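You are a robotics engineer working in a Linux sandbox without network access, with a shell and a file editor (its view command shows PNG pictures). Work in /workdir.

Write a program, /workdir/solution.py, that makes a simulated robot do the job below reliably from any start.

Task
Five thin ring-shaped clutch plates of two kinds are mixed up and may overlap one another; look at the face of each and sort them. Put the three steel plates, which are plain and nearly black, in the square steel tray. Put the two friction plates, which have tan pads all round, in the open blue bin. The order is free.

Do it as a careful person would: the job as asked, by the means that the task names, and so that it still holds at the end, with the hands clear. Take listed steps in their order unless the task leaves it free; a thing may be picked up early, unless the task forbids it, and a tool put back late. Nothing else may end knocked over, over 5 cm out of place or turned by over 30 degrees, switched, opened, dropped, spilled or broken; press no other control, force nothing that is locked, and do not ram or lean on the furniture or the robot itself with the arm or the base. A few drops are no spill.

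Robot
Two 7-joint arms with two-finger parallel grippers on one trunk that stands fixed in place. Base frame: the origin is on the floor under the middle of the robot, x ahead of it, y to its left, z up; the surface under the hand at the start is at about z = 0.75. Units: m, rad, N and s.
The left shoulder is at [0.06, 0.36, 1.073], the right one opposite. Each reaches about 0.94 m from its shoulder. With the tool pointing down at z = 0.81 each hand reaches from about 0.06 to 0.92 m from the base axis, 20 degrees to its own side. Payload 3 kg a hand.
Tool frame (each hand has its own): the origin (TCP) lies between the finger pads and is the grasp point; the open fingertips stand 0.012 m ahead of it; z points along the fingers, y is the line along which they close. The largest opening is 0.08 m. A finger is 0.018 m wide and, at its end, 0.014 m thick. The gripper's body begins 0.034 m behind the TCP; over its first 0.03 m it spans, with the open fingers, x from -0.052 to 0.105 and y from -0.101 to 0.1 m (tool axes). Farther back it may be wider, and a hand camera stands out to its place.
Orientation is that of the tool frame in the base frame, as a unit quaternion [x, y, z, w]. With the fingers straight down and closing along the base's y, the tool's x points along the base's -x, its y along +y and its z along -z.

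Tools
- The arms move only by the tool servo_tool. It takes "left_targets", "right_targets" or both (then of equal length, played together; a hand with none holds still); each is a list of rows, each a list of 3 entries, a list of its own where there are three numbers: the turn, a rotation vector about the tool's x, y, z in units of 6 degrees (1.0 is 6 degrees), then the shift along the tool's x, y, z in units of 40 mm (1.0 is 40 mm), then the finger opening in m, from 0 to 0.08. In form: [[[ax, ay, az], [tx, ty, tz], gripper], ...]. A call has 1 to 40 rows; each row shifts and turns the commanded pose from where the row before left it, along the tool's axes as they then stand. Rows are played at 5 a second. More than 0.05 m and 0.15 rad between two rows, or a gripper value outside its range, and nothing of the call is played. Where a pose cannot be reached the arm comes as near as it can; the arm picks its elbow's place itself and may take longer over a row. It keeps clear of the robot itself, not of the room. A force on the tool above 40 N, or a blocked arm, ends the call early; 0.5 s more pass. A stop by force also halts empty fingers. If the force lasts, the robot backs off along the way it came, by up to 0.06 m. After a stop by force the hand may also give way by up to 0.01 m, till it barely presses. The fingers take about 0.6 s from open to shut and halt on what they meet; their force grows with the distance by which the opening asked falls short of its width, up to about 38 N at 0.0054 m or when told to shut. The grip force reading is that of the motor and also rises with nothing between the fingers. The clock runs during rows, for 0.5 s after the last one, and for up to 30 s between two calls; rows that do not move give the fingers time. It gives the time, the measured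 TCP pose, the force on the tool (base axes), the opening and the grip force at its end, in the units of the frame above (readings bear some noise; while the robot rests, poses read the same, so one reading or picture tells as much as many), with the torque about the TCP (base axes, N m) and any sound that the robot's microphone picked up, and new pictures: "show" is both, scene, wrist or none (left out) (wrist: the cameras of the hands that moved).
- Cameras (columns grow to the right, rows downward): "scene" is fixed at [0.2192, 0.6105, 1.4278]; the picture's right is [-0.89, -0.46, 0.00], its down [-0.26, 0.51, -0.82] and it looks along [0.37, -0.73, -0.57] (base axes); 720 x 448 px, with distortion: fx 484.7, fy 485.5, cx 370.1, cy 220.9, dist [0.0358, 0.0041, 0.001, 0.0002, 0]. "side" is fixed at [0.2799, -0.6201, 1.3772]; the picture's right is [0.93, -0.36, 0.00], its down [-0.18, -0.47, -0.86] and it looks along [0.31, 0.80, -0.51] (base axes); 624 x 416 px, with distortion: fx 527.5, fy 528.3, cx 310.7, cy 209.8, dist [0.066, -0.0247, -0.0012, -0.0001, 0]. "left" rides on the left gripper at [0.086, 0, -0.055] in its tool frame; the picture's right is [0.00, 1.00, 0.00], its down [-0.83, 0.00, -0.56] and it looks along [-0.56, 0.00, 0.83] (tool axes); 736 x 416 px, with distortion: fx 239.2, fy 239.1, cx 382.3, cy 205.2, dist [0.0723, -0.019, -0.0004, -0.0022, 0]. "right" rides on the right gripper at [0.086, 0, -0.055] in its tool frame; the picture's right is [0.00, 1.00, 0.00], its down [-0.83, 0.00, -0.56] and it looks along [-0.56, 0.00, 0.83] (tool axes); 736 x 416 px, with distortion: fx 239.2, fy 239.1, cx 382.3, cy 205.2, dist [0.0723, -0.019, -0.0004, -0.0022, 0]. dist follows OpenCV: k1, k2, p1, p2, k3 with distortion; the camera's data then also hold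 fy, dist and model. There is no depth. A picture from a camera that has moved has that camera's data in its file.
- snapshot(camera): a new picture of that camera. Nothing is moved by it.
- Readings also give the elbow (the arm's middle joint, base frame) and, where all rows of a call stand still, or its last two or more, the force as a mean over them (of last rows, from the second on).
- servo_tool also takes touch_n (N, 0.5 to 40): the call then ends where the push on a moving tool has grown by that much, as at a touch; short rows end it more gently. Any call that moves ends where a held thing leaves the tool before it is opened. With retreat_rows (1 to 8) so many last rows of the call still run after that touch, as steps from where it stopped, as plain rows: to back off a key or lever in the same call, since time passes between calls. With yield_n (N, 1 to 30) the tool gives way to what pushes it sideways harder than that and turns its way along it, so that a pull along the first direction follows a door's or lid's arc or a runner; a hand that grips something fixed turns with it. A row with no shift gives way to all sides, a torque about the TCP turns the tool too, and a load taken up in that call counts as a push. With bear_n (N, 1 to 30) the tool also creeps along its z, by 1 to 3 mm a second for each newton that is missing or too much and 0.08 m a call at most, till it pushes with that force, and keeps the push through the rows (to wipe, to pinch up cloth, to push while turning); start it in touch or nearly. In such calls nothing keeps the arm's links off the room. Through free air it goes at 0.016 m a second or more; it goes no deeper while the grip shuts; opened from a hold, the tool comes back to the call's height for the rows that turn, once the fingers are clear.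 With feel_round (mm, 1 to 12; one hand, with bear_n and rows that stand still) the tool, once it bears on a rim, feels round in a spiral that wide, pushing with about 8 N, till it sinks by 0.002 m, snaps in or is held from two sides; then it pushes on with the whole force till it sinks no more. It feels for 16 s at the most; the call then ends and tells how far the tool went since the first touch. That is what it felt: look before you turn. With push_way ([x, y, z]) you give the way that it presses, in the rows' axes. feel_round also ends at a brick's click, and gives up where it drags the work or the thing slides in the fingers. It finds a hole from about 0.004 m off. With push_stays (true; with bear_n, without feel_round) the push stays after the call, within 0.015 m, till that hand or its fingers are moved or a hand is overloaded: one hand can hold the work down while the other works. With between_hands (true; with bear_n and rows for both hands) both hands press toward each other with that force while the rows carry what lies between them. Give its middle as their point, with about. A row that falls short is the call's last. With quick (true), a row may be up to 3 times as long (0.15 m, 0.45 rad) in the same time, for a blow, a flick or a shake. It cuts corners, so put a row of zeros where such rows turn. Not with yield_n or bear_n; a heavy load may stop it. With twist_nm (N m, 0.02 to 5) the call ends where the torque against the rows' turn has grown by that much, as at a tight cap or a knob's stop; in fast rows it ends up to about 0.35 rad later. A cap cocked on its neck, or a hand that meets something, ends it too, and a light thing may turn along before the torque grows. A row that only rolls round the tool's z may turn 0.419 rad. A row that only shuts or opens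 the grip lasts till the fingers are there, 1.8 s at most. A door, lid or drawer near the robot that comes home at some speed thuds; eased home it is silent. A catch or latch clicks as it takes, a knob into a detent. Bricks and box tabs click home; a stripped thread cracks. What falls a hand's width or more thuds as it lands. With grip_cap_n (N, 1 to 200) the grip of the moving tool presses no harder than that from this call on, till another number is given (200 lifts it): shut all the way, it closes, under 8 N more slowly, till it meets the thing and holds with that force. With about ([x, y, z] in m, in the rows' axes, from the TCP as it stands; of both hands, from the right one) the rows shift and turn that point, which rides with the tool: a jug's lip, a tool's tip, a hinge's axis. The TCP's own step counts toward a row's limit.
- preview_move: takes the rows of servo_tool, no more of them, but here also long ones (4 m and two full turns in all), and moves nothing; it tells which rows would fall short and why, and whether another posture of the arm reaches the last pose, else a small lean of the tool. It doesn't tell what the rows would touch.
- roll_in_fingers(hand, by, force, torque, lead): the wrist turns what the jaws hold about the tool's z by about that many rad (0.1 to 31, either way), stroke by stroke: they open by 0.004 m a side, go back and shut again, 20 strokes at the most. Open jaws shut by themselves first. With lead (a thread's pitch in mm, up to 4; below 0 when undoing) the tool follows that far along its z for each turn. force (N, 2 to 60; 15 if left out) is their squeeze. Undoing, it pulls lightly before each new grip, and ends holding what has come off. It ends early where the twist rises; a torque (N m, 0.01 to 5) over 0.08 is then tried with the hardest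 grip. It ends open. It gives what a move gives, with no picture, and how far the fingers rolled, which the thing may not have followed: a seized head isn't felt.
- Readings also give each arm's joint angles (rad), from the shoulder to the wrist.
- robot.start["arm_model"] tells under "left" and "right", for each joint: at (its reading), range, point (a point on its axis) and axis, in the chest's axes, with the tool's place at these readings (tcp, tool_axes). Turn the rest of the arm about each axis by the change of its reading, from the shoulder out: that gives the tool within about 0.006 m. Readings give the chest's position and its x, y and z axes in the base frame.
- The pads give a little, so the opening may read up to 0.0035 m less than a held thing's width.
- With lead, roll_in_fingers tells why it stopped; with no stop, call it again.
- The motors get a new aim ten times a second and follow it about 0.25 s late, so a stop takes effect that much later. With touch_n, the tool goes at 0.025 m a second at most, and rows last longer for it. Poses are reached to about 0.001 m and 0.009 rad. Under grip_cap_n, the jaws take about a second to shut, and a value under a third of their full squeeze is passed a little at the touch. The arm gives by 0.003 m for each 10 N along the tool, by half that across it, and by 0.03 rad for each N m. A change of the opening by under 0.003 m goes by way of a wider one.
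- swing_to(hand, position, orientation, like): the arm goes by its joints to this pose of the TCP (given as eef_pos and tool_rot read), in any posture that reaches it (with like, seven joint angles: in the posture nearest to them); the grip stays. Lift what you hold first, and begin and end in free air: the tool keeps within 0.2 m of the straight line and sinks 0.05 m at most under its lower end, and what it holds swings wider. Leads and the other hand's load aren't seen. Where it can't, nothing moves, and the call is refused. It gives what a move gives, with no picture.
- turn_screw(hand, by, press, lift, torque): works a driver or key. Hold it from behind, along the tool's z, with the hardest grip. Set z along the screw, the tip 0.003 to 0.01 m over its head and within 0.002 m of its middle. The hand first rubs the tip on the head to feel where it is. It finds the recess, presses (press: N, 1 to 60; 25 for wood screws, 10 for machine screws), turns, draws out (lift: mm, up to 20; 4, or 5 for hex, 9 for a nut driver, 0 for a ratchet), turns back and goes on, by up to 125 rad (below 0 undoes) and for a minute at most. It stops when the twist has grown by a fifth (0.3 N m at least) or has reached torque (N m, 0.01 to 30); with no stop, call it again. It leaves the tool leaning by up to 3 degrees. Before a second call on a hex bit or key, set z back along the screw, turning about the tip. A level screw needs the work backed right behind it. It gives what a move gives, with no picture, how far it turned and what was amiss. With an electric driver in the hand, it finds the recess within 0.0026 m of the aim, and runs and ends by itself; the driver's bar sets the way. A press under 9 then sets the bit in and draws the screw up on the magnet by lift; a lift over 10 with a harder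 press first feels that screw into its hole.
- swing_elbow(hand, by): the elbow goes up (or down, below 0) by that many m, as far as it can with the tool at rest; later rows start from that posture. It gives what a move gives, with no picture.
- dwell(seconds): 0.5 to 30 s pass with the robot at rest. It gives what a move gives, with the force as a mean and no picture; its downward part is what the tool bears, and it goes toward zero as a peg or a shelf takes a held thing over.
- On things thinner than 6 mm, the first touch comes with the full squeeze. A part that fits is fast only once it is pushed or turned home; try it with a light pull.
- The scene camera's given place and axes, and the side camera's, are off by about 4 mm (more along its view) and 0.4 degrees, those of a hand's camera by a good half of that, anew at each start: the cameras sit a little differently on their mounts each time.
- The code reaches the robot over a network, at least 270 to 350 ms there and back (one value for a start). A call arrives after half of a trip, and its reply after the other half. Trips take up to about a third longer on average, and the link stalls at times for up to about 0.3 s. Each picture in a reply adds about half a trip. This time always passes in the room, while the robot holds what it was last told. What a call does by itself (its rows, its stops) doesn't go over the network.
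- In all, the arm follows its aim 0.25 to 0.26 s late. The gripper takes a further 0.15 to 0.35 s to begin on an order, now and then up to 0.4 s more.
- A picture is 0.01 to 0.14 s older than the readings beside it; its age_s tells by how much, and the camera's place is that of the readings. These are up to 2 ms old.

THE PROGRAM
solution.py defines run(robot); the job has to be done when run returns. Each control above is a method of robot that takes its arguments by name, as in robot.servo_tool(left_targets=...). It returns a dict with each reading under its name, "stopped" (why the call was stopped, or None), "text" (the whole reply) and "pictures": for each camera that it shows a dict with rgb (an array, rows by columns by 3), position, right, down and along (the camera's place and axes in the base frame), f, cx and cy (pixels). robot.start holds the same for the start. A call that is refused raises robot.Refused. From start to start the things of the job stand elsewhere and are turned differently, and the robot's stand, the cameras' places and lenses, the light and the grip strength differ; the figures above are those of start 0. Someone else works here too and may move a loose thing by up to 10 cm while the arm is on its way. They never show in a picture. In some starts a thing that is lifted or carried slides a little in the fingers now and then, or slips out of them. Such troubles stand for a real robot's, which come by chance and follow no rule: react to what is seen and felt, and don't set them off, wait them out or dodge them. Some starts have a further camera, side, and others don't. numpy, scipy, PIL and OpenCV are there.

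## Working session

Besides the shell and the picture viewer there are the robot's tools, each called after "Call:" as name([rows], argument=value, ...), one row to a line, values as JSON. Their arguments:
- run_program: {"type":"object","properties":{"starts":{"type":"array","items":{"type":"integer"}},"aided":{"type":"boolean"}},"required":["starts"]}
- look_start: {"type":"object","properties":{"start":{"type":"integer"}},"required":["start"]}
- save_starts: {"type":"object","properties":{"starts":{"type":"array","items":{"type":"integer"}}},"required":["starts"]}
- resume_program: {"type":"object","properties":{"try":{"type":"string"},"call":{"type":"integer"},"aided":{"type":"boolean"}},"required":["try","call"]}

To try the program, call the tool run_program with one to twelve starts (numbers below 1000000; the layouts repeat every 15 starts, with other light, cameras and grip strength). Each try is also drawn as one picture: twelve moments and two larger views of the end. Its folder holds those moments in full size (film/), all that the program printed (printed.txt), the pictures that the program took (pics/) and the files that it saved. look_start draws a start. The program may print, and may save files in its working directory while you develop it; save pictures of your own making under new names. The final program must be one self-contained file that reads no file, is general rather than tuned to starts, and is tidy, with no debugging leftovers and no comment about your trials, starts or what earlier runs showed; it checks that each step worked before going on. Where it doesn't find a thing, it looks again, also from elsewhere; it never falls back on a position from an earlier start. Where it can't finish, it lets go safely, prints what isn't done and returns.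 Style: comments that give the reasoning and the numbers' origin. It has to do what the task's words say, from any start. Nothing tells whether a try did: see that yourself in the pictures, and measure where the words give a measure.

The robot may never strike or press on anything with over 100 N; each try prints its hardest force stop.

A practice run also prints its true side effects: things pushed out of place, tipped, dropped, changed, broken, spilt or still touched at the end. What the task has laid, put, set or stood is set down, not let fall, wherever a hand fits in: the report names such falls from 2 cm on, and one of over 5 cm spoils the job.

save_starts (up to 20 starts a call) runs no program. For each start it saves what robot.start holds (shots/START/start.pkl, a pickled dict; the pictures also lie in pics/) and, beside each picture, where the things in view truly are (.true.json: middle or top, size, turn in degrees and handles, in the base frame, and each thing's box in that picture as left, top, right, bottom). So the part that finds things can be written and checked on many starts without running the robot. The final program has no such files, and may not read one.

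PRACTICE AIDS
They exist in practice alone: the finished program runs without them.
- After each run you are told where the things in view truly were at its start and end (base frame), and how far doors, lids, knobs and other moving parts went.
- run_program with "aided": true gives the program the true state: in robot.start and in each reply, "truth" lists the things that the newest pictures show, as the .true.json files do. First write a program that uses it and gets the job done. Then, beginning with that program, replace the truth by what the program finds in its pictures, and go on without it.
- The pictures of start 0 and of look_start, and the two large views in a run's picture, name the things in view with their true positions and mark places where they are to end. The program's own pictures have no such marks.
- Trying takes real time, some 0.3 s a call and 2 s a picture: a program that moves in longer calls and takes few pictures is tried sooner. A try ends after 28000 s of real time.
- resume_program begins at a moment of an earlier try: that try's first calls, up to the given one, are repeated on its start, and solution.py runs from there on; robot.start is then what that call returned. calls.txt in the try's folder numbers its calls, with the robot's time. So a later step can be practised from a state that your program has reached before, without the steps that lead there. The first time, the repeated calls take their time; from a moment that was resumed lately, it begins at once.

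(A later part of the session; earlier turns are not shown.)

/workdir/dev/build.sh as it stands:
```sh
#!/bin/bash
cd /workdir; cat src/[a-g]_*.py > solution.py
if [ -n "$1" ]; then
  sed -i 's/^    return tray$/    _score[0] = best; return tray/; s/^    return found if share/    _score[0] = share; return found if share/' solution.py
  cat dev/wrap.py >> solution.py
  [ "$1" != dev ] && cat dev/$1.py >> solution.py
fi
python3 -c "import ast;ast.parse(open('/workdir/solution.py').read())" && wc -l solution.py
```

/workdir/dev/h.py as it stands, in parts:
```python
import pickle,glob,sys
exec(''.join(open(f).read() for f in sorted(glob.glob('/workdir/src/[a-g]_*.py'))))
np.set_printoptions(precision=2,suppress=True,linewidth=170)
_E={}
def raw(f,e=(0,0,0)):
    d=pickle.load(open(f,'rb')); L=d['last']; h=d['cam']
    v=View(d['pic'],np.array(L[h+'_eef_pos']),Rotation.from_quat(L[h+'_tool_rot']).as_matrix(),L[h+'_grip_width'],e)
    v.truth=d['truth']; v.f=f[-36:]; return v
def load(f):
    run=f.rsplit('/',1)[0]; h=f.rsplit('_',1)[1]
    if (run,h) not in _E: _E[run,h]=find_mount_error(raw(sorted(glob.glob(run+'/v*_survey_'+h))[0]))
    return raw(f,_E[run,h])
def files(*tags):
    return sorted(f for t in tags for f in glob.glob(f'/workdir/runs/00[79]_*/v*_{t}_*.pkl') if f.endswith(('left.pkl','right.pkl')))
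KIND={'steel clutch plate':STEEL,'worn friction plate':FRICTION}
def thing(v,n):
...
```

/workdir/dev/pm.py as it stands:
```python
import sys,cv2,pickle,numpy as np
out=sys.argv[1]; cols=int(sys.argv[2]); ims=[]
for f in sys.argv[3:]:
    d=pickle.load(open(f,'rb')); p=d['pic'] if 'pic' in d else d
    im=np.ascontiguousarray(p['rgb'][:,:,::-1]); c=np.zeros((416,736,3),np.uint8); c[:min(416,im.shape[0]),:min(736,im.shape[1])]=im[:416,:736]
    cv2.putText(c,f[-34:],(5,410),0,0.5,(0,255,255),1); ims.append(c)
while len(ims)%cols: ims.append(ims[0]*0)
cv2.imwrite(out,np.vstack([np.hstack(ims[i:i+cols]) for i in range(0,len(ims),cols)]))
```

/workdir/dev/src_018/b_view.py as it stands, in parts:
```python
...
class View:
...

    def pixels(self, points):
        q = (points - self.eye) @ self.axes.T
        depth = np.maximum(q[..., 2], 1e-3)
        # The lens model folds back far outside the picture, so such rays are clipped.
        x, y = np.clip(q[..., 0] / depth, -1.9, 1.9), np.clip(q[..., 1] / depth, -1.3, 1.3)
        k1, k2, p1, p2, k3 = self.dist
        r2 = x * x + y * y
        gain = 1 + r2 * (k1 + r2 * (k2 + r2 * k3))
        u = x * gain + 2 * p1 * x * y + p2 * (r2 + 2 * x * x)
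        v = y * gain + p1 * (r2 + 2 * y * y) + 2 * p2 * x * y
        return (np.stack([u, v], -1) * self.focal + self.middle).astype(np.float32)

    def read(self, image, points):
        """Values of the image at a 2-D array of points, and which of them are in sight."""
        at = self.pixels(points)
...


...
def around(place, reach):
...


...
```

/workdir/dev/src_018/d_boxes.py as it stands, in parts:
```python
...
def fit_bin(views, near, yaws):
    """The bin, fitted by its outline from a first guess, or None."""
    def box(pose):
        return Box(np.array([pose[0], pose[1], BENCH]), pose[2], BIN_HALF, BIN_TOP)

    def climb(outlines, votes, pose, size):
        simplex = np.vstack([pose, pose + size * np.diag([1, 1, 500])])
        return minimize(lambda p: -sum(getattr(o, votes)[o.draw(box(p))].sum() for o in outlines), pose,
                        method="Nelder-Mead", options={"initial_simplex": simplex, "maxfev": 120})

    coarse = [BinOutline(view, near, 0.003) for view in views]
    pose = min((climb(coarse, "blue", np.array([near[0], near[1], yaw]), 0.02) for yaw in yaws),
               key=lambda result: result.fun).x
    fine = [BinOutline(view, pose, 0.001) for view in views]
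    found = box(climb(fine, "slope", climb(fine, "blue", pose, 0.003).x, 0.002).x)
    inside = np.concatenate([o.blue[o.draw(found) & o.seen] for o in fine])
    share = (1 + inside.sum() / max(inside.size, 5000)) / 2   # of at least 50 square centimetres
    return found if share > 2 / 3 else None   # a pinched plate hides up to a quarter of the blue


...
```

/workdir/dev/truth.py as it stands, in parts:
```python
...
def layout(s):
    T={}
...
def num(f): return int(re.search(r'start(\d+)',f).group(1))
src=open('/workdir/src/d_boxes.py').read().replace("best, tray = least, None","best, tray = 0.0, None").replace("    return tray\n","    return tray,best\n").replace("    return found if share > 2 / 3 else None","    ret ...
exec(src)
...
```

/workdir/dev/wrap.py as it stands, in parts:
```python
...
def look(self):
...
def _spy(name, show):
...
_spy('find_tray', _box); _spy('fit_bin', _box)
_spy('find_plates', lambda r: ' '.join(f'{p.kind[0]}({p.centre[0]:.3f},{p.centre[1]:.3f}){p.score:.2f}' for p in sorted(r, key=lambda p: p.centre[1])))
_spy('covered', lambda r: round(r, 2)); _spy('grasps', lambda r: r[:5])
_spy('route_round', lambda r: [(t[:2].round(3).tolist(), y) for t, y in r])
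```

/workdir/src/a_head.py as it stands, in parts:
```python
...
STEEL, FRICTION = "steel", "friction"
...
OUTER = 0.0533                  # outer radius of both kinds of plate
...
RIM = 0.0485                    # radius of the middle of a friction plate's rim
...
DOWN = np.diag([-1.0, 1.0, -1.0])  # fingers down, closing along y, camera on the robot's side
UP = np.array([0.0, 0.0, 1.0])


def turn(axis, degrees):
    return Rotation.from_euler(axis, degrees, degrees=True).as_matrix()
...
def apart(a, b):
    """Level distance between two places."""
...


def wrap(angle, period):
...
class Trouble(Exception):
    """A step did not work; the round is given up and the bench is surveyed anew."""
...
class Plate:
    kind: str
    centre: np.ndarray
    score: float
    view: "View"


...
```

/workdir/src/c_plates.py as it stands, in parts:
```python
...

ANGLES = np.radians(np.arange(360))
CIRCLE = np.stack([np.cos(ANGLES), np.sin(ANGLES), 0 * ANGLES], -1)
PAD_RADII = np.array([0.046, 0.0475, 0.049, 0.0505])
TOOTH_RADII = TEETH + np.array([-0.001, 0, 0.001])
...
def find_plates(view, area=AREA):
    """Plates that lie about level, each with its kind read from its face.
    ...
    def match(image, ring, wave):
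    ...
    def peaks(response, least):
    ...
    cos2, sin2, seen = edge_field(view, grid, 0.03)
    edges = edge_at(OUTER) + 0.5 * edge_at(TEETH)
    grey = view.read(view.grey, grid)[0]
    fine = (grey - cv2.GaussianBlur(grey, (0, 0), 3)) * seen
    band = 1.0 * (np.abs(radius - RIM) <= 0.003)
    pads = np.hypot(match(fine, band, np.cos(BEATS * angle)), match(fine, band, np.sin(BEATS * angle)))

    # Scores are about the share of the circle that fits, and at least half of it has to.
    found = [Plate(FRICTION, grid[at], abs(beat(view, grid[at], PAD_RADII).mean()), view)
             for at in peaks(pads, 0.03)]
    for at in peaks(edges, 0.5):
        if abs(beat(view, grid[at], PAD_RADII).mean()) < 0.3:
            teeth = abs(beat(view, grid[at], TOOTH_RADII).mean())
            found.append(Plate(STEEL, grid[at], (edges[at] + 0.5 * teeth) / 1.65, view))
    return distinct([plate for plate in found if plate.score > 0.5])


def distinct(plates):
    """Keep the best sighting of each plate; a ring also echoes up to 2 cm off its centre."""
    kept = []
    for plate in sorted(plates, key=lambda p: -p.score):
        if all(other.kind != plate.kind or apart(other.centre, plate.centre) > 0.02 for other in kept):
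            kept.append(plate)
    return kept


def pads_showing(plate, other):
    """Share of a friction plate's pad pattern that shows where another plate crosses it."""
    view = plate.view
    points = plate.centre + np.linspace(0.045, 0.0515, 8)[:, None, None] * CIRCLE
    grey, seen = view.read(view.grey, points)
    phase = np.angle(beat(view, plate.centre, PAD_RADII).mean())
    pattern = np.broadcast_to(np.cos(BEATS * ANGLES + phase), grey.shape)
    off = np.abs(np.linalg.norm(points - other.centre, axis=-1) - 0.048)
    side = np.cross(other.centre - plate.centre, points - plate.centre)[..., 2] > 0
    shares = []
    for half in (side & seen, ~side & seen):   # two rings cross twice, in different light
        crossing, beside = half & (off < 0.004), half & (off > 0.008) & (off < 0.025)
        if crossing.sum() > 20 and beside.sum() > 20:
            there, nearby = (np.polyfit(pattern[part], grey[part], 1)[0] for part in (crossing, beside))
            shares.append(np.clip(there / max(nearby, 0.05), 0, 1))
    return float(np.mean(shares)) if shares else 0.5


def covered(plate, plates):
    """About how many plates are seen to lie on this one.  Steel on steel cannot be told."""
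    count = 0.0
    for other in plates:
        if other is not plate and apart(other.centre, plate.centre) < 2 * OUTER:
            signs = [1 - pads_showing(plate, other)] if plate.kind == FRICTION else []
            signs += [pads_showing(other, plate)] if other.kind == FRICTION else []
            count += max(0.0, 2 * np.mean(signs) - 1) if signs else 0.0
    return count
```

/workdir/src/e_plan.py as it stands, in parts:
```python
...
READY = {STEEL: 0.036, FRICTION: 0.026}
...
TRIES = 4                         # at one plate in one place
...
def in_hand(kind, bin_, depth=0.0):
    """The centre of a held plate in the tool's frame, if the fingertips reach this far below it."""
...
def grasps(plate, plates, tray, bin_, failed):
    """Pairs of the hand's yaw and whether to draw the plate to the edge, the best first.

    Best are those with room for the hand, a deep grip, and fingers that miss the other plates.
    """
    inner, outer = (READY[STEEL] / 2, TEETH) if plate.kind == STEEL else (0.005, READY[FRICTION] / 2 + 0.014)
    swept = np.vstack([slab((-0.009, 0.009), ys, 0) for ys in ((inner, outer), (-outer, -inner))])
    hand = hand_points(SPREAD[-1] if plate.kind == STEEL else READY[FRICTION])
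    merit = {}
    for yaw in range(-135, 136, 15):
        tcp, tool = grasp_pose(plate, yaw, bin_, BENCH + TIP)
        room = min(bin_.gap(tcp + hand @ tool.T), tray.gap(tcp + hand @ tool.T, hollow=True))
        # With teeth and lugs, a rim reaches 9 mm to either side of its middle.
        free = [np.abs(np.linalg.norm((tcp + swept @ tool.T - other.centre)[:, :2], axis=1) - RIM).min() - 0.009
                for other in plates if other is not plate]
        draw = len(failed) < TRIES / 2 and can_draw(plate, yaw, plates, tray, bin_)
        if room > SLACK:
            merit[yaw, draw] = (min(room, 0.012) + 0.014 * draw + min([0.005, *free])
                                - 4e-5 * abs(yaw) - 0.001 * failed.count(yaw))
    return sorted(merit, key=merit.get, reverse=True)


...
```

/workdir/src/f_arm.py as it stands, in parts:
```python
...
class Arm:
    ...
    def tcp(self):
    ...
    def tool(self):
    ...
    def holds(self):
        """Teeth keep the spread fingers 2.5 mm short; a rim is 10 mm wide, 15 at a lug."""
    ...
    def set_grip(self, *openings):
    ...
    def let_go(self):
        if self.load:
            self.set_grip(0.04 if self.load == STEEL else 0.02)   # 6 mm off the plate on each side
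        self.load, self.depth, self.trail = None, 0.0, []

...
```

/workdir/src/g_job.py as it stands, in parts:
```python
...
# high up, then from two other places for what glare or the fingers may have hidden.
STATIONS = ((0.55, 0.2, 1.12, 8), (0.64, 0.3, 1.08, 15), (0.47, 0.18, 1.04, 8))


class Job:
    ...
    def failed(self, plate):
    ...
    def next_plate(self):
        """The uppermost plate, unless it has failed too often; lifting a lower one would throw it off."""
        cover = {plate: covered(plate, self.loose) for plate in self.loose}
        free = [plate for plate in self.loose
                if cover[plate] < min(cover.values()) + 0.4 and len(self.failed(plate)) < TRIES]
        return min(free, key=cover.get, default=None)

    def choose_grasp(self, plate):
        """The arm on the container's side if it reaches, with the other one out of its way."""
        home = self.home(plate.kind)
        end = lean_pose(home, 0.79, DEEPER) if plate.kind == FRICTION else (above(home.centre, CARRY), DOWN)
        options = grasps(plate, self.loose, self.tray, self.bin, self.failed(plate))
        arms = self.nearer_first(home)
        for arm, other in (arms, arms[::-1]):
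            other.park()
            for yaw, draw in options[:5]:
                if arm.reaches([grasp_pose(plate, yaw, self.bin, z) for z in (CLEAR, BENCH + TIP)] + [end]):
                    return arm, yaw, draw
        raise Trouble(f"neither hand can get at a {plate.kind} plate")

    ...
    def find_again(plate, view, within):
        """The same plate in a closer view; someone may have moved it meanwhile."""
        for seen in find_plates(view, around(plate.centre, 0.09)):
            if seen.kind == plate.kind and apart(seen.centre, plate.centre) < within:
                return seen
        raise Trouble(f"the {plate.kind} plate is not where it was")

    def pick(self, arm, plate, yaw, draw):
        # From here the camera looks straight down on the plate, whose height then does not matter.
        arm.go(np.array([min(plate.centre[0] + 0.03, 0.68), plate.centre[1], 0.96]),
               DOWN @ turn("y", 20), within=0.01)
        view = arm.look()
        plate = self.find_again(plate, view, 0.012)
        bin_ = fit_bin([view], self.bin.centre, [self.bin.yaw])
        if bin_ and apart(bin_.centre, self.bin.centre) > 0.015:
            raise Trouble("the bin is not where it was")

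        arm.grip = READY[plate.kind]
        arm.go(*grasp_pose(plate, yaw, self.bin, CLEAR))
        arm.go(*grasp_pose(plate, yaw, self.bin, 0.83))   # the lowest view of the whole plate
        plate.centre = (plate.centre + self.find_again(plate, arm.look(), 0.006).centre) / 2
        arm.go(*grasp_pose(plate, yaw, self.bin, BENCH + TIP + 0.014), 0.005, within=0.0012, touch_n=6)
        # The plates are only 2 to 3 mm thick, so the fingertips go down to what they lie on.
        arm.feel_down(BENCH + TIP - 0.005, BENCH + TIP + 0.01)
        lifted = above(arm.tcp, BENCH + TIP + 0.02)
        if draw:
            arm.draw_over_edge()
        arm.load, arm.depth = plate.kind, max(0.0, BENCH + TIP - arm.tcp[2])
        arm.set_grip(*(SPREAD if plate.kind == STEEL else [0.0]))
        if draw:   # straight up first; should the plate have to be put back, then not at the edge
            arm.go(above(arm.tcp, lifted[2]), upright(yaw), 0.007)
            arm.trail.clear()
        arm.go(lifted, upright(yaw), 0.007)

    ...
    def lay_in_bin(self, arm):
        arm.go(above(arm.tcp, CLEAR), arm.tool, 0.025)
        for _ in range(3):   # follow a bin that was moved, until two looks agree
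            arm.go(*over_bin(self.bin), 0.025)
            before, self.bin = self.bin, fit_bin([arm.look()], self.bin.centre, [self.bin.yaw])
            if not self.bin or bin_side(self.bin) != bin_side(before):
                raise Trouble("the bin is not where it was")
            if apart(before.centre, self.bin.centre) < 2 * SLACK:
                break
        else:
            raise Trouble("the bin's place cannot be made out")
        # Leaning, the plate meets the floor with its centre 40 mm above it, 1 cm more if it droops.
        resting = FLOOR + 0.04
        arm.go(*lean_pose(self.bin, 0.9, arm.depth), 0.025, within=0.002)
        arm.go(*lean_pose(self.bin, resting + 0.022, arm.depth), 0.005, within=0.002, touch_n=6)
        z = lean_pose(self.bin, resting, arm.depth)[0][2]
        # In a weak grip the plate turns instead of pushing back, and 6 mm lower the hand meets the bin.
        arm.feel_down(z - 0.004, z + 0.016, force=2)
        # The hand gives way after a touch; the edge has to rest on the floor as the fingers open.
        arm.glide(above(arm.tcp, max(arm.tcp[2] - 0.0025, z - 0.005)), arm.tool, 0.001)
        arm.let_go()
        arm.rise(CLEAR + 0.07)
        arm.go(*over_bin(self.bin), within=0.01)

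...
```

```bash
cd /workdir && sed -n '90,145p' runs/021_start52/log.txt | grep -v "^[0-9]" | cut -c1-230; grep -h "grasps" runs/021_*/log.txt | grep True | cut -c1-70 | sort | uniq -c; python3 dev/pm.py /tmp/m.png 2 $(ls runs/021_start52/v*layinbin* ) $(ls runs/021_start50/v*layinbin* | tail -1)
```

```text
   find_plates s(0.548,-0.064)0.89 f(0.548,-0.013)0.85 s(0.547,0.039)0.75 s(0.757,0.105)1.00
   find_plates s(0.552,-0.059)0.92 f(0.552,-0.009)0.85 s(0.552,0.040)0.86 s(0.763,0.110)1.01
   find_tray (array([0.7677, 0.0951]), 78.0, 0.67)
   fit_bin (array([ 0.7167, -0.1808]), 358.8, 0.94)
   covered 0.05
   covered 0.7
   covered 0.0
   grasps [(0, False), (15, False), (-60, True), (-75, True), (-90, True)]
LOOK 14 pick
   find_plates s(0.550,-0.060)0.52 f(0.551,-0.010)0.87 s(0.551,0.041)0.63
   fit_bin (array([ 0.7174, -0.1794]), 359.5, 0.92)
LOOK 15 pick
   find_plates s(0.550,-0.059)0.70 f(0.550,-0.010)0.84 s(0.548,0.037)0.64
LOOK 16 layinbin
   fit_bin (None, None, 0.63)
LOOK 17 survey
LOOK 18 survey
   find_plates s(0.525,-0.058)0.89 f(0.551,-0.014)0.82 s(0.547,0.039)0.76 s(0.759,0.104)1.01
   find_plates s(0.529,-0.054)0.94 f(0.555,-0.011)0.83 s(0.551,0.039)0.92 s(0.763,0.109)1.01
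   find_tray (array([0.7677, 0.0951]), 78.0, 0.67)
   fit_bin (array([ 0.7169, -0.1816]), 359.1, 0.94)
   covered 0.0
   covered 1.0
   covered 0.98
   grasps [(-45, False), (-15, False), (0, False), (-60, False), (-30, False)]
LOOK 19 pick
   find_plates s(0.525,-0.056)0.74 f(0.552,-0.013)0.85
   fit_bin (array([ 0.7152, -0.1804]), 360.0, 0.95)
LOOK 20 pick
   find_plates s(0.526,-0.054)0.84 f(0.553,-0.012)0.83
      1    grasps [(-60, True), (-75, True), (-15, False), (15, False), (0, Fa
     11    grasps [(-60, True), (-75, True), (0, False), (-15, False), (15, Fa
      6    grasps [(-60, True), (0, False), (-15, False), (15, False), (-30, F
      2    grasps [(-60, True), (0, False), (-15, False), (15, False), (-75, T
      4    grasps [(-60, True), (0, False), (-75, True), (-15, False), (15, Fa
      1    grasps [(0, False), (15, False), (-60, True), (-75, True), (-90, Tr
```

View /tmp/m.png

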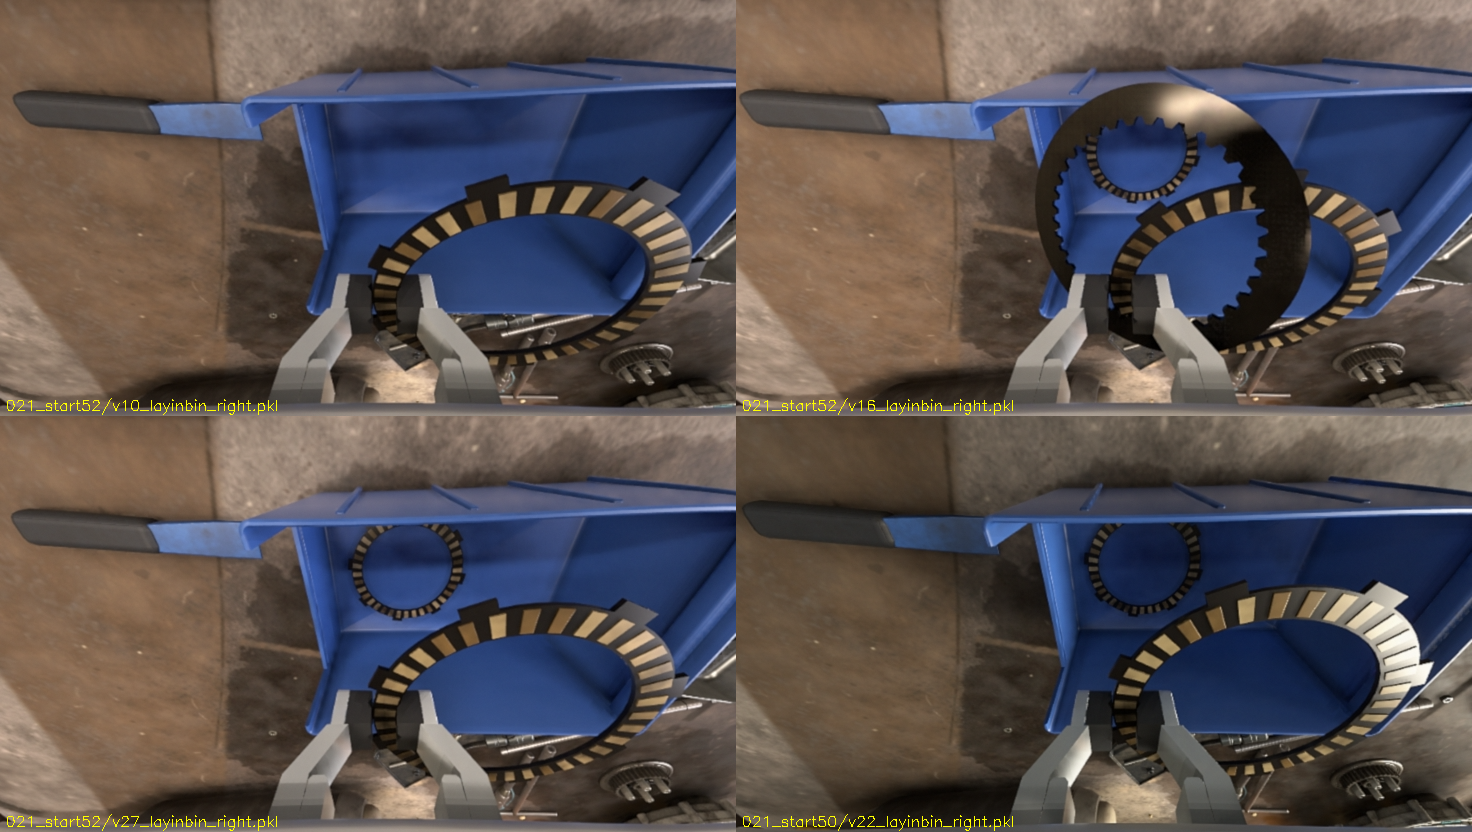

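```bash
cd /workdir && cat > dev/t17.py <<'E'
exec(open('/workdir/dev/h.py').read())
import re
from multiprocessing import Pool
def one(run):
    out=[]; L=open(run+'/log.txt').read().split('\n')
    if any('Starting' in l for l in open(run+'/printed.txt')) and 'start52' not in run: return out
    for i,l in enumerate(L):
        k=re.match(r'LOOK (\d+) (survey|pick)',l)
        if not k: continue
        f=glob.glob(f'{run}/v{int(k[1]):02d}_*.pkl')[0]
        if 'start52' in run and int(k[1])>15: break
        v=load(f); tag=k[2]+('L' if 'left' in f else 'R') if k[2]=='survey' else ('mid' if v.tcp[2]>0.9 else 'hover')
        ps=find_plates(v,(0.42,0.66,-0.25,0.22))
        x0=min([p.centre[0] for p in ps],default=0); ps=[p for p in ps if p.centre[0]<x0+0.02]
        for p in ps:
            for o in ps:
                if p.kind==FRICTION and o.kind==STEEL and 0.04<apart(p.centre,o.centre)<0.06:
                    out.append((f,tag,p.centre,o.centre,o.centre[1]>p.centre[1],pads_showing(p,o),[q.centre for q in ps]))
    return out
runs=sorted(r for r in glob.glob('/workdir/runs/0*') if re.search(r'/(014|015|020|021)_',r))
with Pool(2) as p: R=sum(p.map(one,runs),[])
pickle.dump(R,open('/tmp/pairs.pkl','wb'))
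for tag in ('surveyL','surveyR','mid','hover'):
    for top in (True,False):
        s=[r[5] for r in R if r[1]==tag and r[4]==top]
        print(tag,'friction on top' if top else 'friction under ',len(s),np.percentile(s,[0,1,5,25,50,75,95,99,100]))
for r in R:
    if abs(r[5]-r[4])>0.42: print(r[0][14:],r[1],r[2][:2],r[4],round(r[5],2))
E
time python3 dev/t17.py
```

```text
surveyL friction on top 191 [0.64 0.67 0.74 0.82 0.88 0.94 1.   1.   1.  ]
surveyL friction under  128 [0.   0.   0.   0.   0.   0.02 0.07 0.14 0.18]
surveyR friction on top 191 [0.67 0.7  0.73 0.81 0.86 1.   1.   1.   1.  ]
surveyR friction under  128 [0.   0.   0.   0.01 0.02 0.05 0.08 0.1  0.11]
mid friction on top 191 [0.77 0.78 0.81 0.85 0.9  1.   1.   1.   1.  ]
mid friction under  128 [0.   0.   0.   0.01 0.03 0.06 0.09 0.12 0.17]
hover friction on top 103 [0.85 0.86 0.87 0.9  0.94 1.   1.   1.   1.  ]
hover friction under  82 [0.   0.   0.   0.01 0.02 0.03 0.07 0.1  0.11]
real	0m40.363s
user	1m13.397s
sys	0m4.365s
```

```bash
cd /workdir && python3 - <<'E'
def sub(f,a,b):
    s=open(f).read(); assert s.count(a)==1,(f,a,s.count(a)); open(f,'w').write(s.replace(a,b))
a,b,c,d,e,f,g=[f'/workdir/src/{n}.py' for n in 'a_head b_view c_plates d_boxes e_plan f_arm g_job'.split()]
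sub(a,'''    score: float
    view: "View"
''','''    score: float
    cover: float = 0.0   # about how many plates are seen to lie on it
''')
sub(c,'''PAD_RADII).mean()), view)
             for at in peaks(pads, 0.03)]''','''PAD_RADII).mean())) for at in peaks(pads, 0.03)]''')
sub(c,'''/ 1.65, view))
    return distinct([plate for plate in found if plate.score > 0.5])
''','''/ 1.65))
    found = distinct([plate for plate in found if plate.score > 0.5])
    for plate in found:   # within one picture, as two cameras can disagree by half a rim's width
        plate.cover = covered(view, plate, found)
    return found
''')
sub(c,'''        if all(other.kind != plate.kind or apart(other.centre, plate.centre) > 0.02 for other in kept):
            kept.append(plate)
''','''        same = [other for other in kept if other.kind == plate.kind and apart(other.centre, plate.centre) < 0.02]
        if same:   # the best picture of it may have missed the plate on top
            same[0].cover = max(same[0].cover, plate.cover)
        else:
            kept.append(plate)
''')
sub(c,'def pads_showing(plate, other):','def pads_showing(view, plate, other):')
sub(c,'''    view = plate.view
''','')
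sub(c,'def covered(plate, plates):','def covered(view, plate, plates):')
sub(c,'pads_showing(plate, other)]','pads_showing(view, plate, other)]')
sub(c,'pads_showing(other, plate)]','pads_showing(view, other, plate)]')
s=open(g).read(); i=s.index('        cover = {plate: covered'); j=s.index('    def choose_grasp')
open(g,'w').write(s[:i]+'''        free = [plate for plate in self.loose
                if plate.cover < min(p.cover for p in self.loose) + COVER_NOISE and len(self.failed(plate)) < TRIES]
        return min(free, key=lambda plate: plate.cover + COVER_NOISE * len(self.failed(plate)) / TRIES, default=None)

'''+s[j:])
sub(g,'''(0.47, 0.18, 1.04, 8))
''','''(0.47, 0.18, 1.04, 8))
COVER_NOISE = 0.4   # less than half a plate's cover is put down to glare
''')
sub(g,'''        for seen in find_plates(view, around(plate.centre, 0.09)):
            if seen.kind == plate.kind and apart(seen.centre, plate.centre) < within:
                return seen
''','''        for seen in find_plates(view, around(plate.centre, 2 * OUTER)):
            if seen.kind == plate.kind and apart(seen.centre, plate.centre) < within:
                if seen.cover > plate.cover + COVER_NOISE:
                    raise Trouble(f"the {plate.kind} plate lies under another one")
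                return seen
''')
sub(b,'''    def pixels(self, points):''','''    def hide_plate(self, centre):
        """Leave out what a held plate hides, with 5 mm for its lugs and for sliding."""
        ring = np.zeros_like(self.free)
        for radius, value in ((RIM + 0.01, 1), (RIM - 0.01, 0)):
            outline = self.pixels(self.tcp + (centre + radius * CIRCLE) @ self.tool.T)
            cv2.fillPoly(ring, [outline.astype(np.int32)], value)
        self.free[ring > 0] = 0

    def pixels(self, points):''')
sub(c,'''ANGLES = np.radians(np.arange(360))
CIRCLE = np.stack([np.cos(ANGLES), np.sin(ANGLES), 0 * ANGLES], -1)
''','')
sub(a,'''UP = np.array([0.0, 0.0, 1.0])
''','''UP = np.array([0.0, 0.0, 1.0])
ANGLES = np.radians(np.arange(360))
CIRCLE = np.stack([np.cos(ANGLES), np.sin(ANGLES), 0 * ANGLES], -1)
''')
sub(g,'''            before, self.bin = self.bin, fit_bin([arm.look()], self.bin.centre, [self.bin.yaw])
''','''            view = arm.look()
            view.hide_plate(in_hand(FRICTION, self.bin, arm.depth))
            before, self.bin = self.bin, fit_bin([view], self.bin.centre, [self.bin.yaw])
''')
sub(d,"# a pinched plate hides up to a quarter of the blue","# glare and the plates in it take away some blue")
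sub(f,'''self.set_grip(0.04 if self.load == STEEL else 0.02)   # 6 mm off the plate on each side''','''self.set_grip(READY[self.load])''')
sub('/workdir/dev/wrap.py',"{p.score:.2f}' for p in","{p.score:.2f}c{p.cover:.1f}' for p in")
sub('/workdir/dev/wrap.py',"_spy('covered', lambda r: round(r, 2)); ","")
E
cat > dev/t18.py <<'E'
exec(open('/workdir/dev/h.py').read()); exec(open('/workdir/dev/truth.py').read())
B={0:[],1:[]}
for f in sorted(glob.glob('/workdir/runs/02[01]_*/v*_layinbin_*.pkl')):
    if 'start52/v16' in f: continue
    _,b=layout(num(f))
    for m in (0,1):
        v=load(f)
        if m: v.hide_plate(in_hand(FRICTION,b,0.006))
        g,sh=fit_bin([v],b.centre+[0.004,0.003,0],[0]); B[m].append([*(1000*(g.centre-b.centre)[:2]),wrap(g.yaw,360),sh])
for m in (0,1): print(m); print(np.percentile(B[m],[0,10,50,90,100],axis=0))
S={}
for f in sorted(glob.glob('/workdir/runs/02[01]_*/v*_countinside_*.pkl')):
    t,b=layout(num(f)); h=b if 'right' in f else t
    ps=[p for p in find_plates(load(f),around(h.centre,0.14)) if h.holds(p.centre)]
    S.setdefault(f[-9:],[]).append(max(p.score for p in ps))
for k in S: print(k,np.percentile(S[k],[0,10,50,100]))
for n in (12,13):
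    print([(p.kind[0],p.centre[:2],round(p.cover,2)) for p in find_plates(load(glob.glob(f'/workdir/runs/021_start52/v{n}_*')[0]))])
E
python3 dev/t18.py
```

```text
0
[[-1.03 -1.01 -0.81  0.73]
 [-0.71 -0.42 -0.14  0.75]
 [-0.13  0.44  0.09  0.77]
 [ 0.91  1.2   0.37  0.79]
 [ 2.07  1.52  0.46  0.81]]
1
[[-1.17 -1.07 -0.46  0.89]
 [-0.78 -0.14 -0.14  0.91]
 [-0.12  0.51  0.13  0.94]
 [ 0.92  1.22  0.3   0.96]
 [ 1.98  1.32  0.47  0.98]]
_left.pkl [0.59 0.68 0.84 1.05]
right.pkl [0.71 0.74 0.85 0.91]
[('s', array([0.76, 0.11]), 0.0), ('s', array([ 0.55, -0.06]), 0.0), ('f', array([ 0.55, -0.01]), np.float64(0.98)), ('s', array([0.55, 0.04]), np.float64(0.75))]
[('s', array([0.76, 0.11]), 0.0), ('s', array([ 0.55, -0.06]), 0.0), ('s', array([0.55, 0.04]), np.float64(0.69)), ('f', array([ 0.55, -0.01]), np.float64(1.0))]
```

```bash
cd /workdir && sed -i 's/0.014 \* draw/0.02 * draw/' src/e_plan.py && cat dev/f1.py && dev/build.sh f2
```

```text
# ---- fault injection: believed places are wrong, as if things had been moved after the survey
_survey, _k = Job.survey, [0]
_choose = Job.choose_grasp
_rng = np.random.default_rng(int(_t.time()))
def _shift(lo=0.03, hi=0.1):
    a = _rng.uniform(0, 6.28); return _rng.uniform(lo, hi) * np.array([np.cos(a), np.sin(a), 0])
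_seen = {}
_tray, _bin, _pick = Job.lay_in_tray, Job.lay_in_bin, Job.pick
def once(key, n):
    _seen[key] = _seen.get(key, 0) + 1; return _seen[key] in n
def pick(self, arm, plate, yaw):
    if once('p', (2,)): d = _shift(); plate.centre = plate.centre + d; print('plate off', d.round(3))
    return _pick(self, arm, plate, yaw)
def lay_in_tray(self, arm, yaw, ft):
    if once('t', (1, 3)):
        while True:
            d = _shift()
            if self.bin.gap((self.tray.centre + d)[None]) > 0.12 and apart(self.tray.centre + d, self.bin.centre + [0.151, 0.534, 0]) > 0.24 and self.tray.centre[0] + d[0] < 0.8: break
        self.tray.centre = self.tray.centre + d; print('tray off', d.round(3))
    return _tray(self, arm, yaw, ft)
def lay_in_bin(self, arm):
    if once('b', (1, 2)): d = _shift(); self.bin.centre = self.bin.centre + d; self.bin.yaw += _rng.uniform(-15, 15); print('bin off', d.round(3))
    return _bin(self, arm)
Job.pick, Job.lay_in_tray, Job.lay_in_bin = pick, lay_in_tray, lay_in_bin
948 solution.py
```

Call:
run_program(starts=[2,4,8,12,6], aided=true)

```text
start 2: the program ran to its end; ended at 480 s after 226 calls; force stops 0; side effects: none; picture: runs/022_start2/film.png
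truly, at the start (base frame, m): steel clutch plate middle [0.499, -0.11, 0.754], turned -90.0 degrees; steel soaking tray middle [0.72, 0.167, 0.77], turned -97.0 degrees; worn friction plate middle [0.499, -0.06, 0.754], turned -90.0 degrees; parts bin middle [0.665, -0.131, 0.812], turned 0.0 degrees; steel clutch plate middle [0.499, -0.01, 0.754], turned -90.0 degrees; worn friction plate middle [0.499, 0.04, 0.753], turned -90.0 degrees; steel clutch plate middle [0.499, 0.09, 0.751], turned -90.0 degrees; wire brush middle [0.515, -0.42, 0.77], turned 88.0 degrees; blue plastic scraper middle [0.624, -0.394, 0.761], turned 85.0 degrees
truly, at the end (base frame, m): steel clutch plate middle [0.711, 0.178, 0.755], turned -62.0 degrees; steel soaking tray middle [0.72, 0.167, 0.77], turned -97.0 degrees; worn friction plate middle [0.659, -0.164, 0.755], turned -8.0 degrees; parts bin middle [0.665, -0.131, 0.812], turned 0.0 degrees; steel clutch plate middle [0.707, 0.155, 0.757], turned -150.0 degrees; worn friction plate middle [0.661, -0.178, 0.758], turned -62.0 degrees; steel clutch plate middle [0.728, 0.154, 0.759], turned -138.0 degrees; wire brush middle [0.515, -0.42, 0.77], turned 88.0 degrees; blue plastic scraper middle [0.624, -0.394, 0.761], turned 85.0 degrees; low round stool middle [0.815, 0.403, 0.833], turned -90.0 degrees
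DROP steel [0.537 0.182 0.809]
Starting over: the steel plate is not in the fingers
DROP friction [0.459 0.017 0.885]
Starting over: the friction plate is not in the fingers
DROP friction [0.458 0.013 0.846]
Starting over: the friction plate is not in the fingers
The steel plates are in the tray.
The friction plates are in the bin.

start 4: the program ran to its end; ended at 440 s after 211 calls; force stops 0; side effects: friction plate was dropped, not set down; worn friction plate was let fall 13 cm into its place; picture: runs/022_start4/film.png
truly, at the start (base frame, m): steel clutch plate middle [0.499, -0.06, 0.754], turned -90.0 degrees; steel soaking tray middle [0.716, 0.198, 0.77], turned 19.0 degrees; worn friction plate middle [0.499, -0.01, 0.754], turned -90.0 degrees; parts bin middle [0.665, -0.081, 0.812], turned 0.0 degrees; steel clutch plate middle [0.499, 0.04, 0.754], turned -90.0 degrees; worn friction plate middle [0.499, 0.09, 0.753], turned -90.0 degrees; steel clutch plate middle [0.499, 0.14, 0.751], turned -90.0 degrees; wire brush middle [0.515, -0.37, 0.77], turned 88.0 degrees; blue plastic scraper middle [0.624, -0.344, 0.761], turned 85.0 degrees
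truly, at the end (base frame, m): steel clutch plate middle [0.721, 0.216, 0.755], turned -105.0 degrees; steel soaking tray middle [0.716, 0.198, 0.77], turned 19.0 degrees; worn friction plate middle [0.67, -0.071, 0.755], turned -50.0 degrees; parts bin middle [0.665, -0.081, 0.812], turned 0.0 degrees; steel clutch plate middle [0.706, 0.213, 0.757], turned -121.0 degrees; worn friction plate middle [0.659, -0.121, 0.758], turned -7.0 degrees; steel clutch plate middle [0.708, 0.184, 0.759], turned -121.0 degrees; wire brush middle [0.515, -0.37, 0.77], turned 88.0 degrees; blue plastic scraper middle [0.624, -0.344, 0.761], turned 85.0 degrees
DROP friction [ 0.487 -0.049  0.922]
Starting over: the friction plate is not in the fingers
DROP friction [ 0.601 -0.11   0.922]
Starting over: the friction plate is not in the fingers
DROP steel [0.562 0.185 0.807]
Starting over: the steel plate is not in the fingers
The steel plates are in the tray.
The friction plates are in the bin.

start 8: the program ran to its end; ended at 313 s after 161 calls; force stops 0; side effects: friction plate on the floor; picture: runs/022_start8/film.png
truly, at the start (base frame, m): steel clutch plate middle [0.499, -0.06, 0.754], turned -90.0 degrees; steel soaking tray middle [0.554, 0.335, 0.77], turned 69.0 degrees; worn friction plate middle [0.499, -0.01, 0.754], turned -90.0 degrees; parts bin middle [0.665, -0.081, 0.812], turned 0.0 degrees; steel clutch plate middle [0.499, 0.04, 0.754], turned -90.0 degrees; worn friction plate middle [0.499, 0.09, 0.753], turned -90.0 degrees; steel clutch plate middle [0.499, 0.14, 0.751], turned -90.0 degrees; low round stool middle [0.816, 0.453, 0.833], turned -90.0 degrees
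truly, at the end (base frame, m): steel clutch plate middle [0.551, 0.368, 0.765], turned -97.0 degrees; steel soaking tray middle [0.554, 0.335, 0.77], turned 69.0 degrees; worn friction plate middle [0.097, -0.382, 0.001], turned 24.0 degrees; parts bin middle [0.665, -0.081, 0.812], turned 0.0 degrees; steel clutch plate middle [0.568, 0.298, 0.775], turned -61.0 degrees; worn friction plate middle [0.547, 0.301, 0.774], turned -88.0 degrees; steel clutch plate middle [0.544, 0.348, 0.755], turned -91.0 degrees; wire brush middle [0.515, -0.37, 0.77], turned 88.0 degrees; blue plastic scraper middle [0.624, -0.344, 0.761], turned 85.0 degrees; low round stool middle [0.816, 0.453, 0.833], turned -90.0 degrees; oily grey rag middle [0.54, -0.65, 0.758], its own corners [[0.601, -0.573, 0.751], [0.635, -0.662, 0.751], [0.511, -0.756, 0.751], [0.451, -0.639, 0.749]], 72% lying open
DROP steel [0.5   0.137 0.808]
Starting over: the steel plate is not in the fingers
Starting over: the friction plate is not where it was
Starting over: the friction plate is not where it was
Starting over: the friction plate is not where it was
Starting over: the friction plate is not where it was
Not done: 1 steel plate(s) not seen in the tray.
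Not done: 2 friction plate(s) not seen in the bin.

start 12: the program ran to its end; ended at 484 s after 220 calls; force stops 0; side effects: friction plate was dropped, not set down; worn friction plate was let fall 16 cm into its place; picture: runs/022_start12/film.png
truly, at the start (base frame, m): steel clutch plate middle [0.549, -0.11, 0.754], turned -90.0 degrees; steel soaking tray middle [0.723, 0.154, 0.77], turned 174.0 degrees; worn friction plate middle [0.549, -0.06, 0.754], turned -90.0 degrees; parts bin middle [0.715, -0.131, 0.812], turned 0.0 degrees; steel clutch plate middle [0.549, -0.01, 0.754], turned -90.0 degrees; worn friction plate middle [0.549, 0.04, 0.753], turned -90.0 degrees; steel clutch plate middle [0.549, 0.09, 0.751], turned -90.0 degrees; low round stool middle [0.866, 0.403, 0.833], turned -90.0 degrees; wire brush middle [0.565, -0.42, 0.77], turned 88.0 degrees
truly, at the end (base frame, m): steel clutch plate middle [0.711, 0.166, 0.755], turned -44.0 degrees; steel soaking tray middle [0.723, 0.154, 0.77], turned 174.0 degrees; worn friction plate middle [0.715, -0.125, 0.755], turned -89.0 degrees; parts bin middle [0.715, -0.131, 0.812], turned 0.0 degrees; steel clutch plate middle [0.705, 0.145, 0.757], turned -150.0 degrees; worn friction plate middle [0.716, -0.164, 0.758], turned -6.0 degrees; steel clutch plate middle [0.728, 0.142, 0.759], turned -137.0 degrees; wire brush middle [0.565, -0.42, 0.77], turned 88.0 degrees; blue plastic scraper middle [0.674, -0.394, 0.761], turned 85.0 degrees
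DROP steel [ 0.55  -0.069  0.808]
Starting over: the steel plate is not in the fingers
DROP friction [ 0.638 -0.156  0.919]
Starting over: the friction plate is not in the fingers
DROP friction [0.507 0.016 0.837]
Starting over: the friction plate is not in the fingers
The steel plates are in the tray.
The friction plates are in the bin.

start 6: the program ran to its end; ended at 512 s after 250 calls; force stops 0; side effects: friction plate was dropped, not set down; worn friction plate was let fall 16 cm into its place; picture: runs/022_start6/film.png
truly, at the start (base frame, m): steel clutch plate middle [0.599, -0.06, 0.754], turned -90.0 degrees; steel soaking tray middle [0.761, 0.223, 0.77], turned 96.0 degrees; worn friction plate middle [0.599, -0.01, 0.754], turned -90.0 degrees; parts bin middle [0.765, -0.081, 0.812], turned 0.0 degrees; steel clutch plate middle [0.599, 0.04, 0.754], turned -90.0 degrees; worn friction plate middle [0.599, 0.09, 0.753], turned -90.0 degrees; steel clutch plate middle [0.599, 0.14, 0.751], turned -90.0 degrees; wire brush middle [0.615, -0.37, 0.77], turned 88.0 degrees
truly, at the end (base frame, m): steel clutch plate middle [0.773, 0.233, 0.755], turned -44.0 degrees; steel soaking tray middle [0.761, 0.223, 0.77], turned 96.0 degrees; worn friction plate middle [0.752, -0.086, 0.755], turned -83.0 degrees; parts bin middle [0.765, -0.081, 0.812], turned 0.0 degrees; steel clutch plate middle [0.748, 0.232, 0.757], turned -29.0 degrees; worn friction plate middle [0.765, -0.123, 0.758], turned -6.0 degrees; steel clutch plate middle [0.75, 0.211, 0.759], turned -138.0 degrees; wire brush middle [0.615, -0.37, 0.77], turned 88.0 degrees; blue plastic scraper middle [0.724, -0.344, 0.761], turned 85.0 degrees
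DROP steel [0.602 0.026 0.807]
Starting over: the steel plate is not in the fingers
Starting over: the steel plate is not where it was
Starting over: the steel plate is not where it was
Starting over: the steel plate is not where it was
DROP friction [ 0.713 -0.116  0.921]
Starting over: the friction plate is not in the fingers
DROP friction [0.556 0.065 0.822]
Starting over: the friction plate is not in the fingers
The steel plates are in the tray.
The friction plates are in the bin.
```

```bash
cd /workdir && grep -v "^[0-9]" runs/022_start8/log.txt | grep -v "find_tray\|fit_bin\|route" | cut -c1-170 | sed -n '9,42p'; echo; grep -v "^[0-9]" runs/022_start6/log.txt | grep -v "find_tray\|fit_bin\|route" | cut -c1-170 | sed -n '9,48p'
```

```text
   find_plates s(0.500,-0.060)0.88c0.0 f(0.501,-0.010)0.73c1.0
LOOK 4 survey
LOOK 5 survey
   find_plates f(0.498,-0.012)0.79c0.1 s(0.498,0.039)0.68c0.9 f(0.498,0.088)0.70c2.0 s(0.498,0.135)0.71c0.0
   find_plates f(0.500,-0.009)0.88c0.1 s(0.500,0.040)0.77c1.0 f(0.500,0.091)0.82c1.8 s(0.500,0.138)0.74c0.0
LOOK 6 survey
LOOK 7 survey
   find_plates f(0.498,-0.012)0.73c0.1 s(0.498,0.039)0.73c0.8 f(0.498,0.089)0.74c1.9 s(0.498,0.139)0.59c0.0
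   find_plates f(0.500,-0.008)0.84c0.1 s(0.501,0.039)0.66c1.0 f(0.500,0.091)0.76c1.4 s(0.501,0.139)0.66c0.0
LOOK 8 survey
LOOK 9 survey
   find_plates f(0.499,-0.012)0.78c0.2 s(0.499,0.039)0.74c1.0 f(0.499,0.089)0.74c2.0 s(0.499,0.137)0.78c0.0
   find_plates f(0.501,-0.009)0.84c0.1 s(0.500,0.040)0.78c1.0 f(0.501,0.091)0.77c1.7 s(0.502,0.138)0.54c0.0
   grasps [(30, False), (-30, False), (0, False), (-15, False), (15, False)]
LOOK 10 pick
   find_plates f(0.499,0.088)0.78c1.0 s(0.499,0.137)0.86c0.0
LOOK 11 pick
   find_plates f(0.501,0.090)0.81c0.9 s(0.501,0.140)0.58c0.0
LOOK 12 layintray
LOOK 13 countinside
   find_plates s(0.545,0.348)0.71c0.0
LOOK 14 survey
LOOK 15 survey
   find_plates s(0.544,0.347)0.63c0.0 s(0.553,0.372)0.52c0.0
   find_plates 
LOOK 16 survey
LOOK 17 survey
   find_plates s(0.567,0.295)0.52c0.0 f(0.545,0.301)0.58c1.8 s(0.544,0.348)0.70c0.9 s(0.549,0.369)0.67c0.0
   find_plates 
LOOK 18 survey
LOOK 19 survey
   find_plates s(0.545,0.348)0.61c0.0
   find_plates 
   grasps [(120, False), (135, False)]

   find_plates s(0.601,-0.059)0.80c0.0 f(0.601,-0.009)0.79c1.0
LOOK 4 survey
LOOK 5 survey
   find_plates f(0.601,-0.010)0.73c0.9 s(0.604,0.018)0.77c0.0 s(0.602,0.040)0.60c0.6 f(0.601,0.090)0.73c1.8 s(0.600,0.141)0.76c0.7
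   find_plates f(0.596,-0.011)0.75c0.9 s(0.599,0.019)0.71c0.0 f(0.596,0.089)0.70c0.4 s(0.594,0.136)0.84c0.7
   grasps [(0, False), (15, False), (-15, False), (-30, False), (30, False)]
LOOK 6 pick
   find_plates f(0.600,-0.010)0.81c0.8 s(0.602,0.019)0.51c0.0 f(0.599,0.090)0.83c0.9
LOOK 7 pick
   find_plates f(0.601,-0.010)0.79c0.0 s(0.600,0.041)0.56c0.4 f(0.600,0.091)0.70c1.8
LOOK 8 survey
LOOK 9 survey
   find_plates f(0.601,-0.010)0.76c1.0 s(0.603,0.018)0.79c0.0 s(0.601,0.041)0.64c0.3 f(0.601,0.090)0.71c1.9 s(0.600,0.142)0.72c0.7
   find_plates f(0.596,-0.011)0.73c1.0 s(0.599,0.020)0.69c0.0 f(0.596,0.089)0.72c1.0 s(0.594,0.136)0.85c0.5
   grasps [(15, False), (-15, False), (0, False), (-30, False), (30, False)]
LOOK 10 pick
   find_plates f(0.600,-0.010)0.77c0.0 s(0.600,0.040)0.50c0.2 f(0.599,0.090)0.84c0.9
LOOK 11 survey
LOOK 12 survey
   find_plates f(0.601,-0.010)0.76c0.9 s(0.603,0.018)0.79c0.0 s(0.601,0.041)0.64c0.4 f(0.601,0.090)0.71c1.9 s(0.600,0.141)0.74c0.7
   find_plates f(0.596,-0.011)0.71c1.0 s(0.600,0.020)0.65c0.0 f(0.596,0.089)0.73c1.0 s(0.594,0.136)0.84c0.6
   grasps [(-15, False), (0, False), (-30, False), (30, False), (15, False)]
LOOK 13 pick
   find_plates f(0.600,-0.011)0.81c0.1 s(0.600,0.040)0.50c0.0 f(0.600,0.090)0.82c0.9
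LOOK 14 survey
LOOK 15 survey
   find_plates f(0.601,-0.010)0.75c0.8 s(0.604,0.018)0.76c0.0 s(0.601,0.041)0.64c0.7 f(0.601,0.090)0.73c1.9 s(0.600,0.141)0.74c0.7
   find_plates f(0.596,-0.011)0.74c0.9 s(0.599,0.020)0.68c0.0 f(0.596,0.089)0.72c1.0 s(0.594,0.136)0.85c0.7
   grasps [(0, False), (-30, False), (30, False), (15, False), (-15, False)]
LOOK 16 pick
   find_plates f(0.599,-0.010)0.79c1.0 s(0.601,0.019)0.54c0.0 s(0.599,0.040)0.51c0.1 f(0.599,0.090)0.85c1.7
LOOK 17 pick
   find_plates f(0.601,-0.010)0.77c1.0 s(0.604,0.019)0.52c0.0 s(0.600,0.041)0.57c0.3 f(0.601,0.091)0.74c1.5
LOOK 18 countinside
   find_plates s(0.773,0.234)1.03c0.0
LOOK 19 survey
LOOK 20 survey
   find_plates f(0.601,-0.006)0.76c0.1 s(0.601,0.041)0.79c1.0 f(0.601,0.090)0.78c1.0 s(0.600,0.141)0.75c0.7 s(0.774,0.234)1.01c0.0
   find_plates f(0.596,-0.006)0.78c0.2 s(0.596,0.039)0.76c1.0 f(0.596,0.089)0.75c1.0 s(0.594,0.137)0.81c0.5 s(0.767,0.232)0.93c0.0
   grasps [(-60, True), (-75, True), (-90, True), (-105, True), (-120, True)]
```

```bash
cd /workdir && cat > dev/t19.py <<'E'
exec(open('/workdir/dev/h.py').read())
exec(open('/workdir/src/c_plates.py').read().replace('plate.score > 0.5','plate.score > 0.25').replace('peaks(edges, 0.5)','peaks(edges, 0.35)'))
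import re
from multiprocessing import Pool
def one(run):
    out=[]; L=open(run+'/log.txt').read().split('\n')
    if 'start52' in run: return out
    n=0
    for f in sorted(glob.glob(f'{run}/v*_pick_*.pkl')):
        v=load(f); mid=v.tcp[2]>0.9; k=n//2; n+=1
        exec(open('/workdir/dev/truth.py').read().split('src=open')[0],globals()); _,b=layout(num(run))
        c=b.centre+[-0.166,0.021+0.05*k,0]; kind=[STEEL,FRICTION][k%2]
        ps=find_plates(v,around(c,2*OUTER)); me=[p for p in ps if p.kind==kind and apart(p.centre,c)<0.012]
        true=[b.centre+[-0.166,0.021+0.05*j,0] for j in range(k,5)]
        ghost=max([p.score for p in ps if p.centre[0]<c[0]+0.06 and not any(apart(p.centre,t)<0.012 and p.kind==[STEEL,FRICTION][(k+j)%2] for j,t in enumerate(true))],default=0)
        out.append((k,mid,me[0].score if me else 0,ghost,me[0].cover if me else 0,f))
    return out
runs=sorted(r for r in glob.glob('/workdir/runs/0*') if re.search(r'/(014|015|020|021)_',r))
with Pool(2) as p: R=sum(p.map(one,runs),[])
for k in range(5):
    for mid in (True,False):
        A=np.array([r[2:5] for r in R if r[0]==k and r[1]==mid]); print(k,'mid  ' if mid else 'hover',len(A),'score',np.percentile(A[:,0],[0,5,25,50]),'ghost',np.percentile(A[:,1],[50,90,100]),'cover',A[:,2].max().round(2))
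E
python3 dev/t19.py
```

```text
0 mid   31 score [0.69 0.69 0.7  0.73] ghost [0.   0.3  0.32] cover 0.14
0 hover 31 score [0.7  0.73 0.79 0.82] ghost [0.28 0.32 0.34] cover 0.0
1 mid   31 score [0.84 0.86 0.88 0.89] ghost [0.31 0.36 0.39] cover 0.35
1 hover 31 score [0.74 0.8  0.81 0.83] ghost [0.37 0.42 0.44] cover 0.52
2 mid   31 score [0.66 0.69 0.72 0.74] ghost [0.27 0.33 0.34] cover 0.0
2 hover 31 score [0.76 0.77 0.79 0.82] ghost [0.34 0.36 0.39] cover 0.27
3 mid   31 score [0.84 0.86 0.88 0.88] ghost [0.31 0.33 0.34] cover 0.31
3 hover 31 score [0.78 0.81 0.86 0.87] ghost [0.3  0.33 0.35] cover 0.51
4 mid   31 score [0.86 0.9  0.92 0.95] ghost [0. 0. 0.] cover 0.0
4 hover 31 score [0.88 0.89 0.92 0.96] ghost [0. 0. 0.] cover 0.0
```

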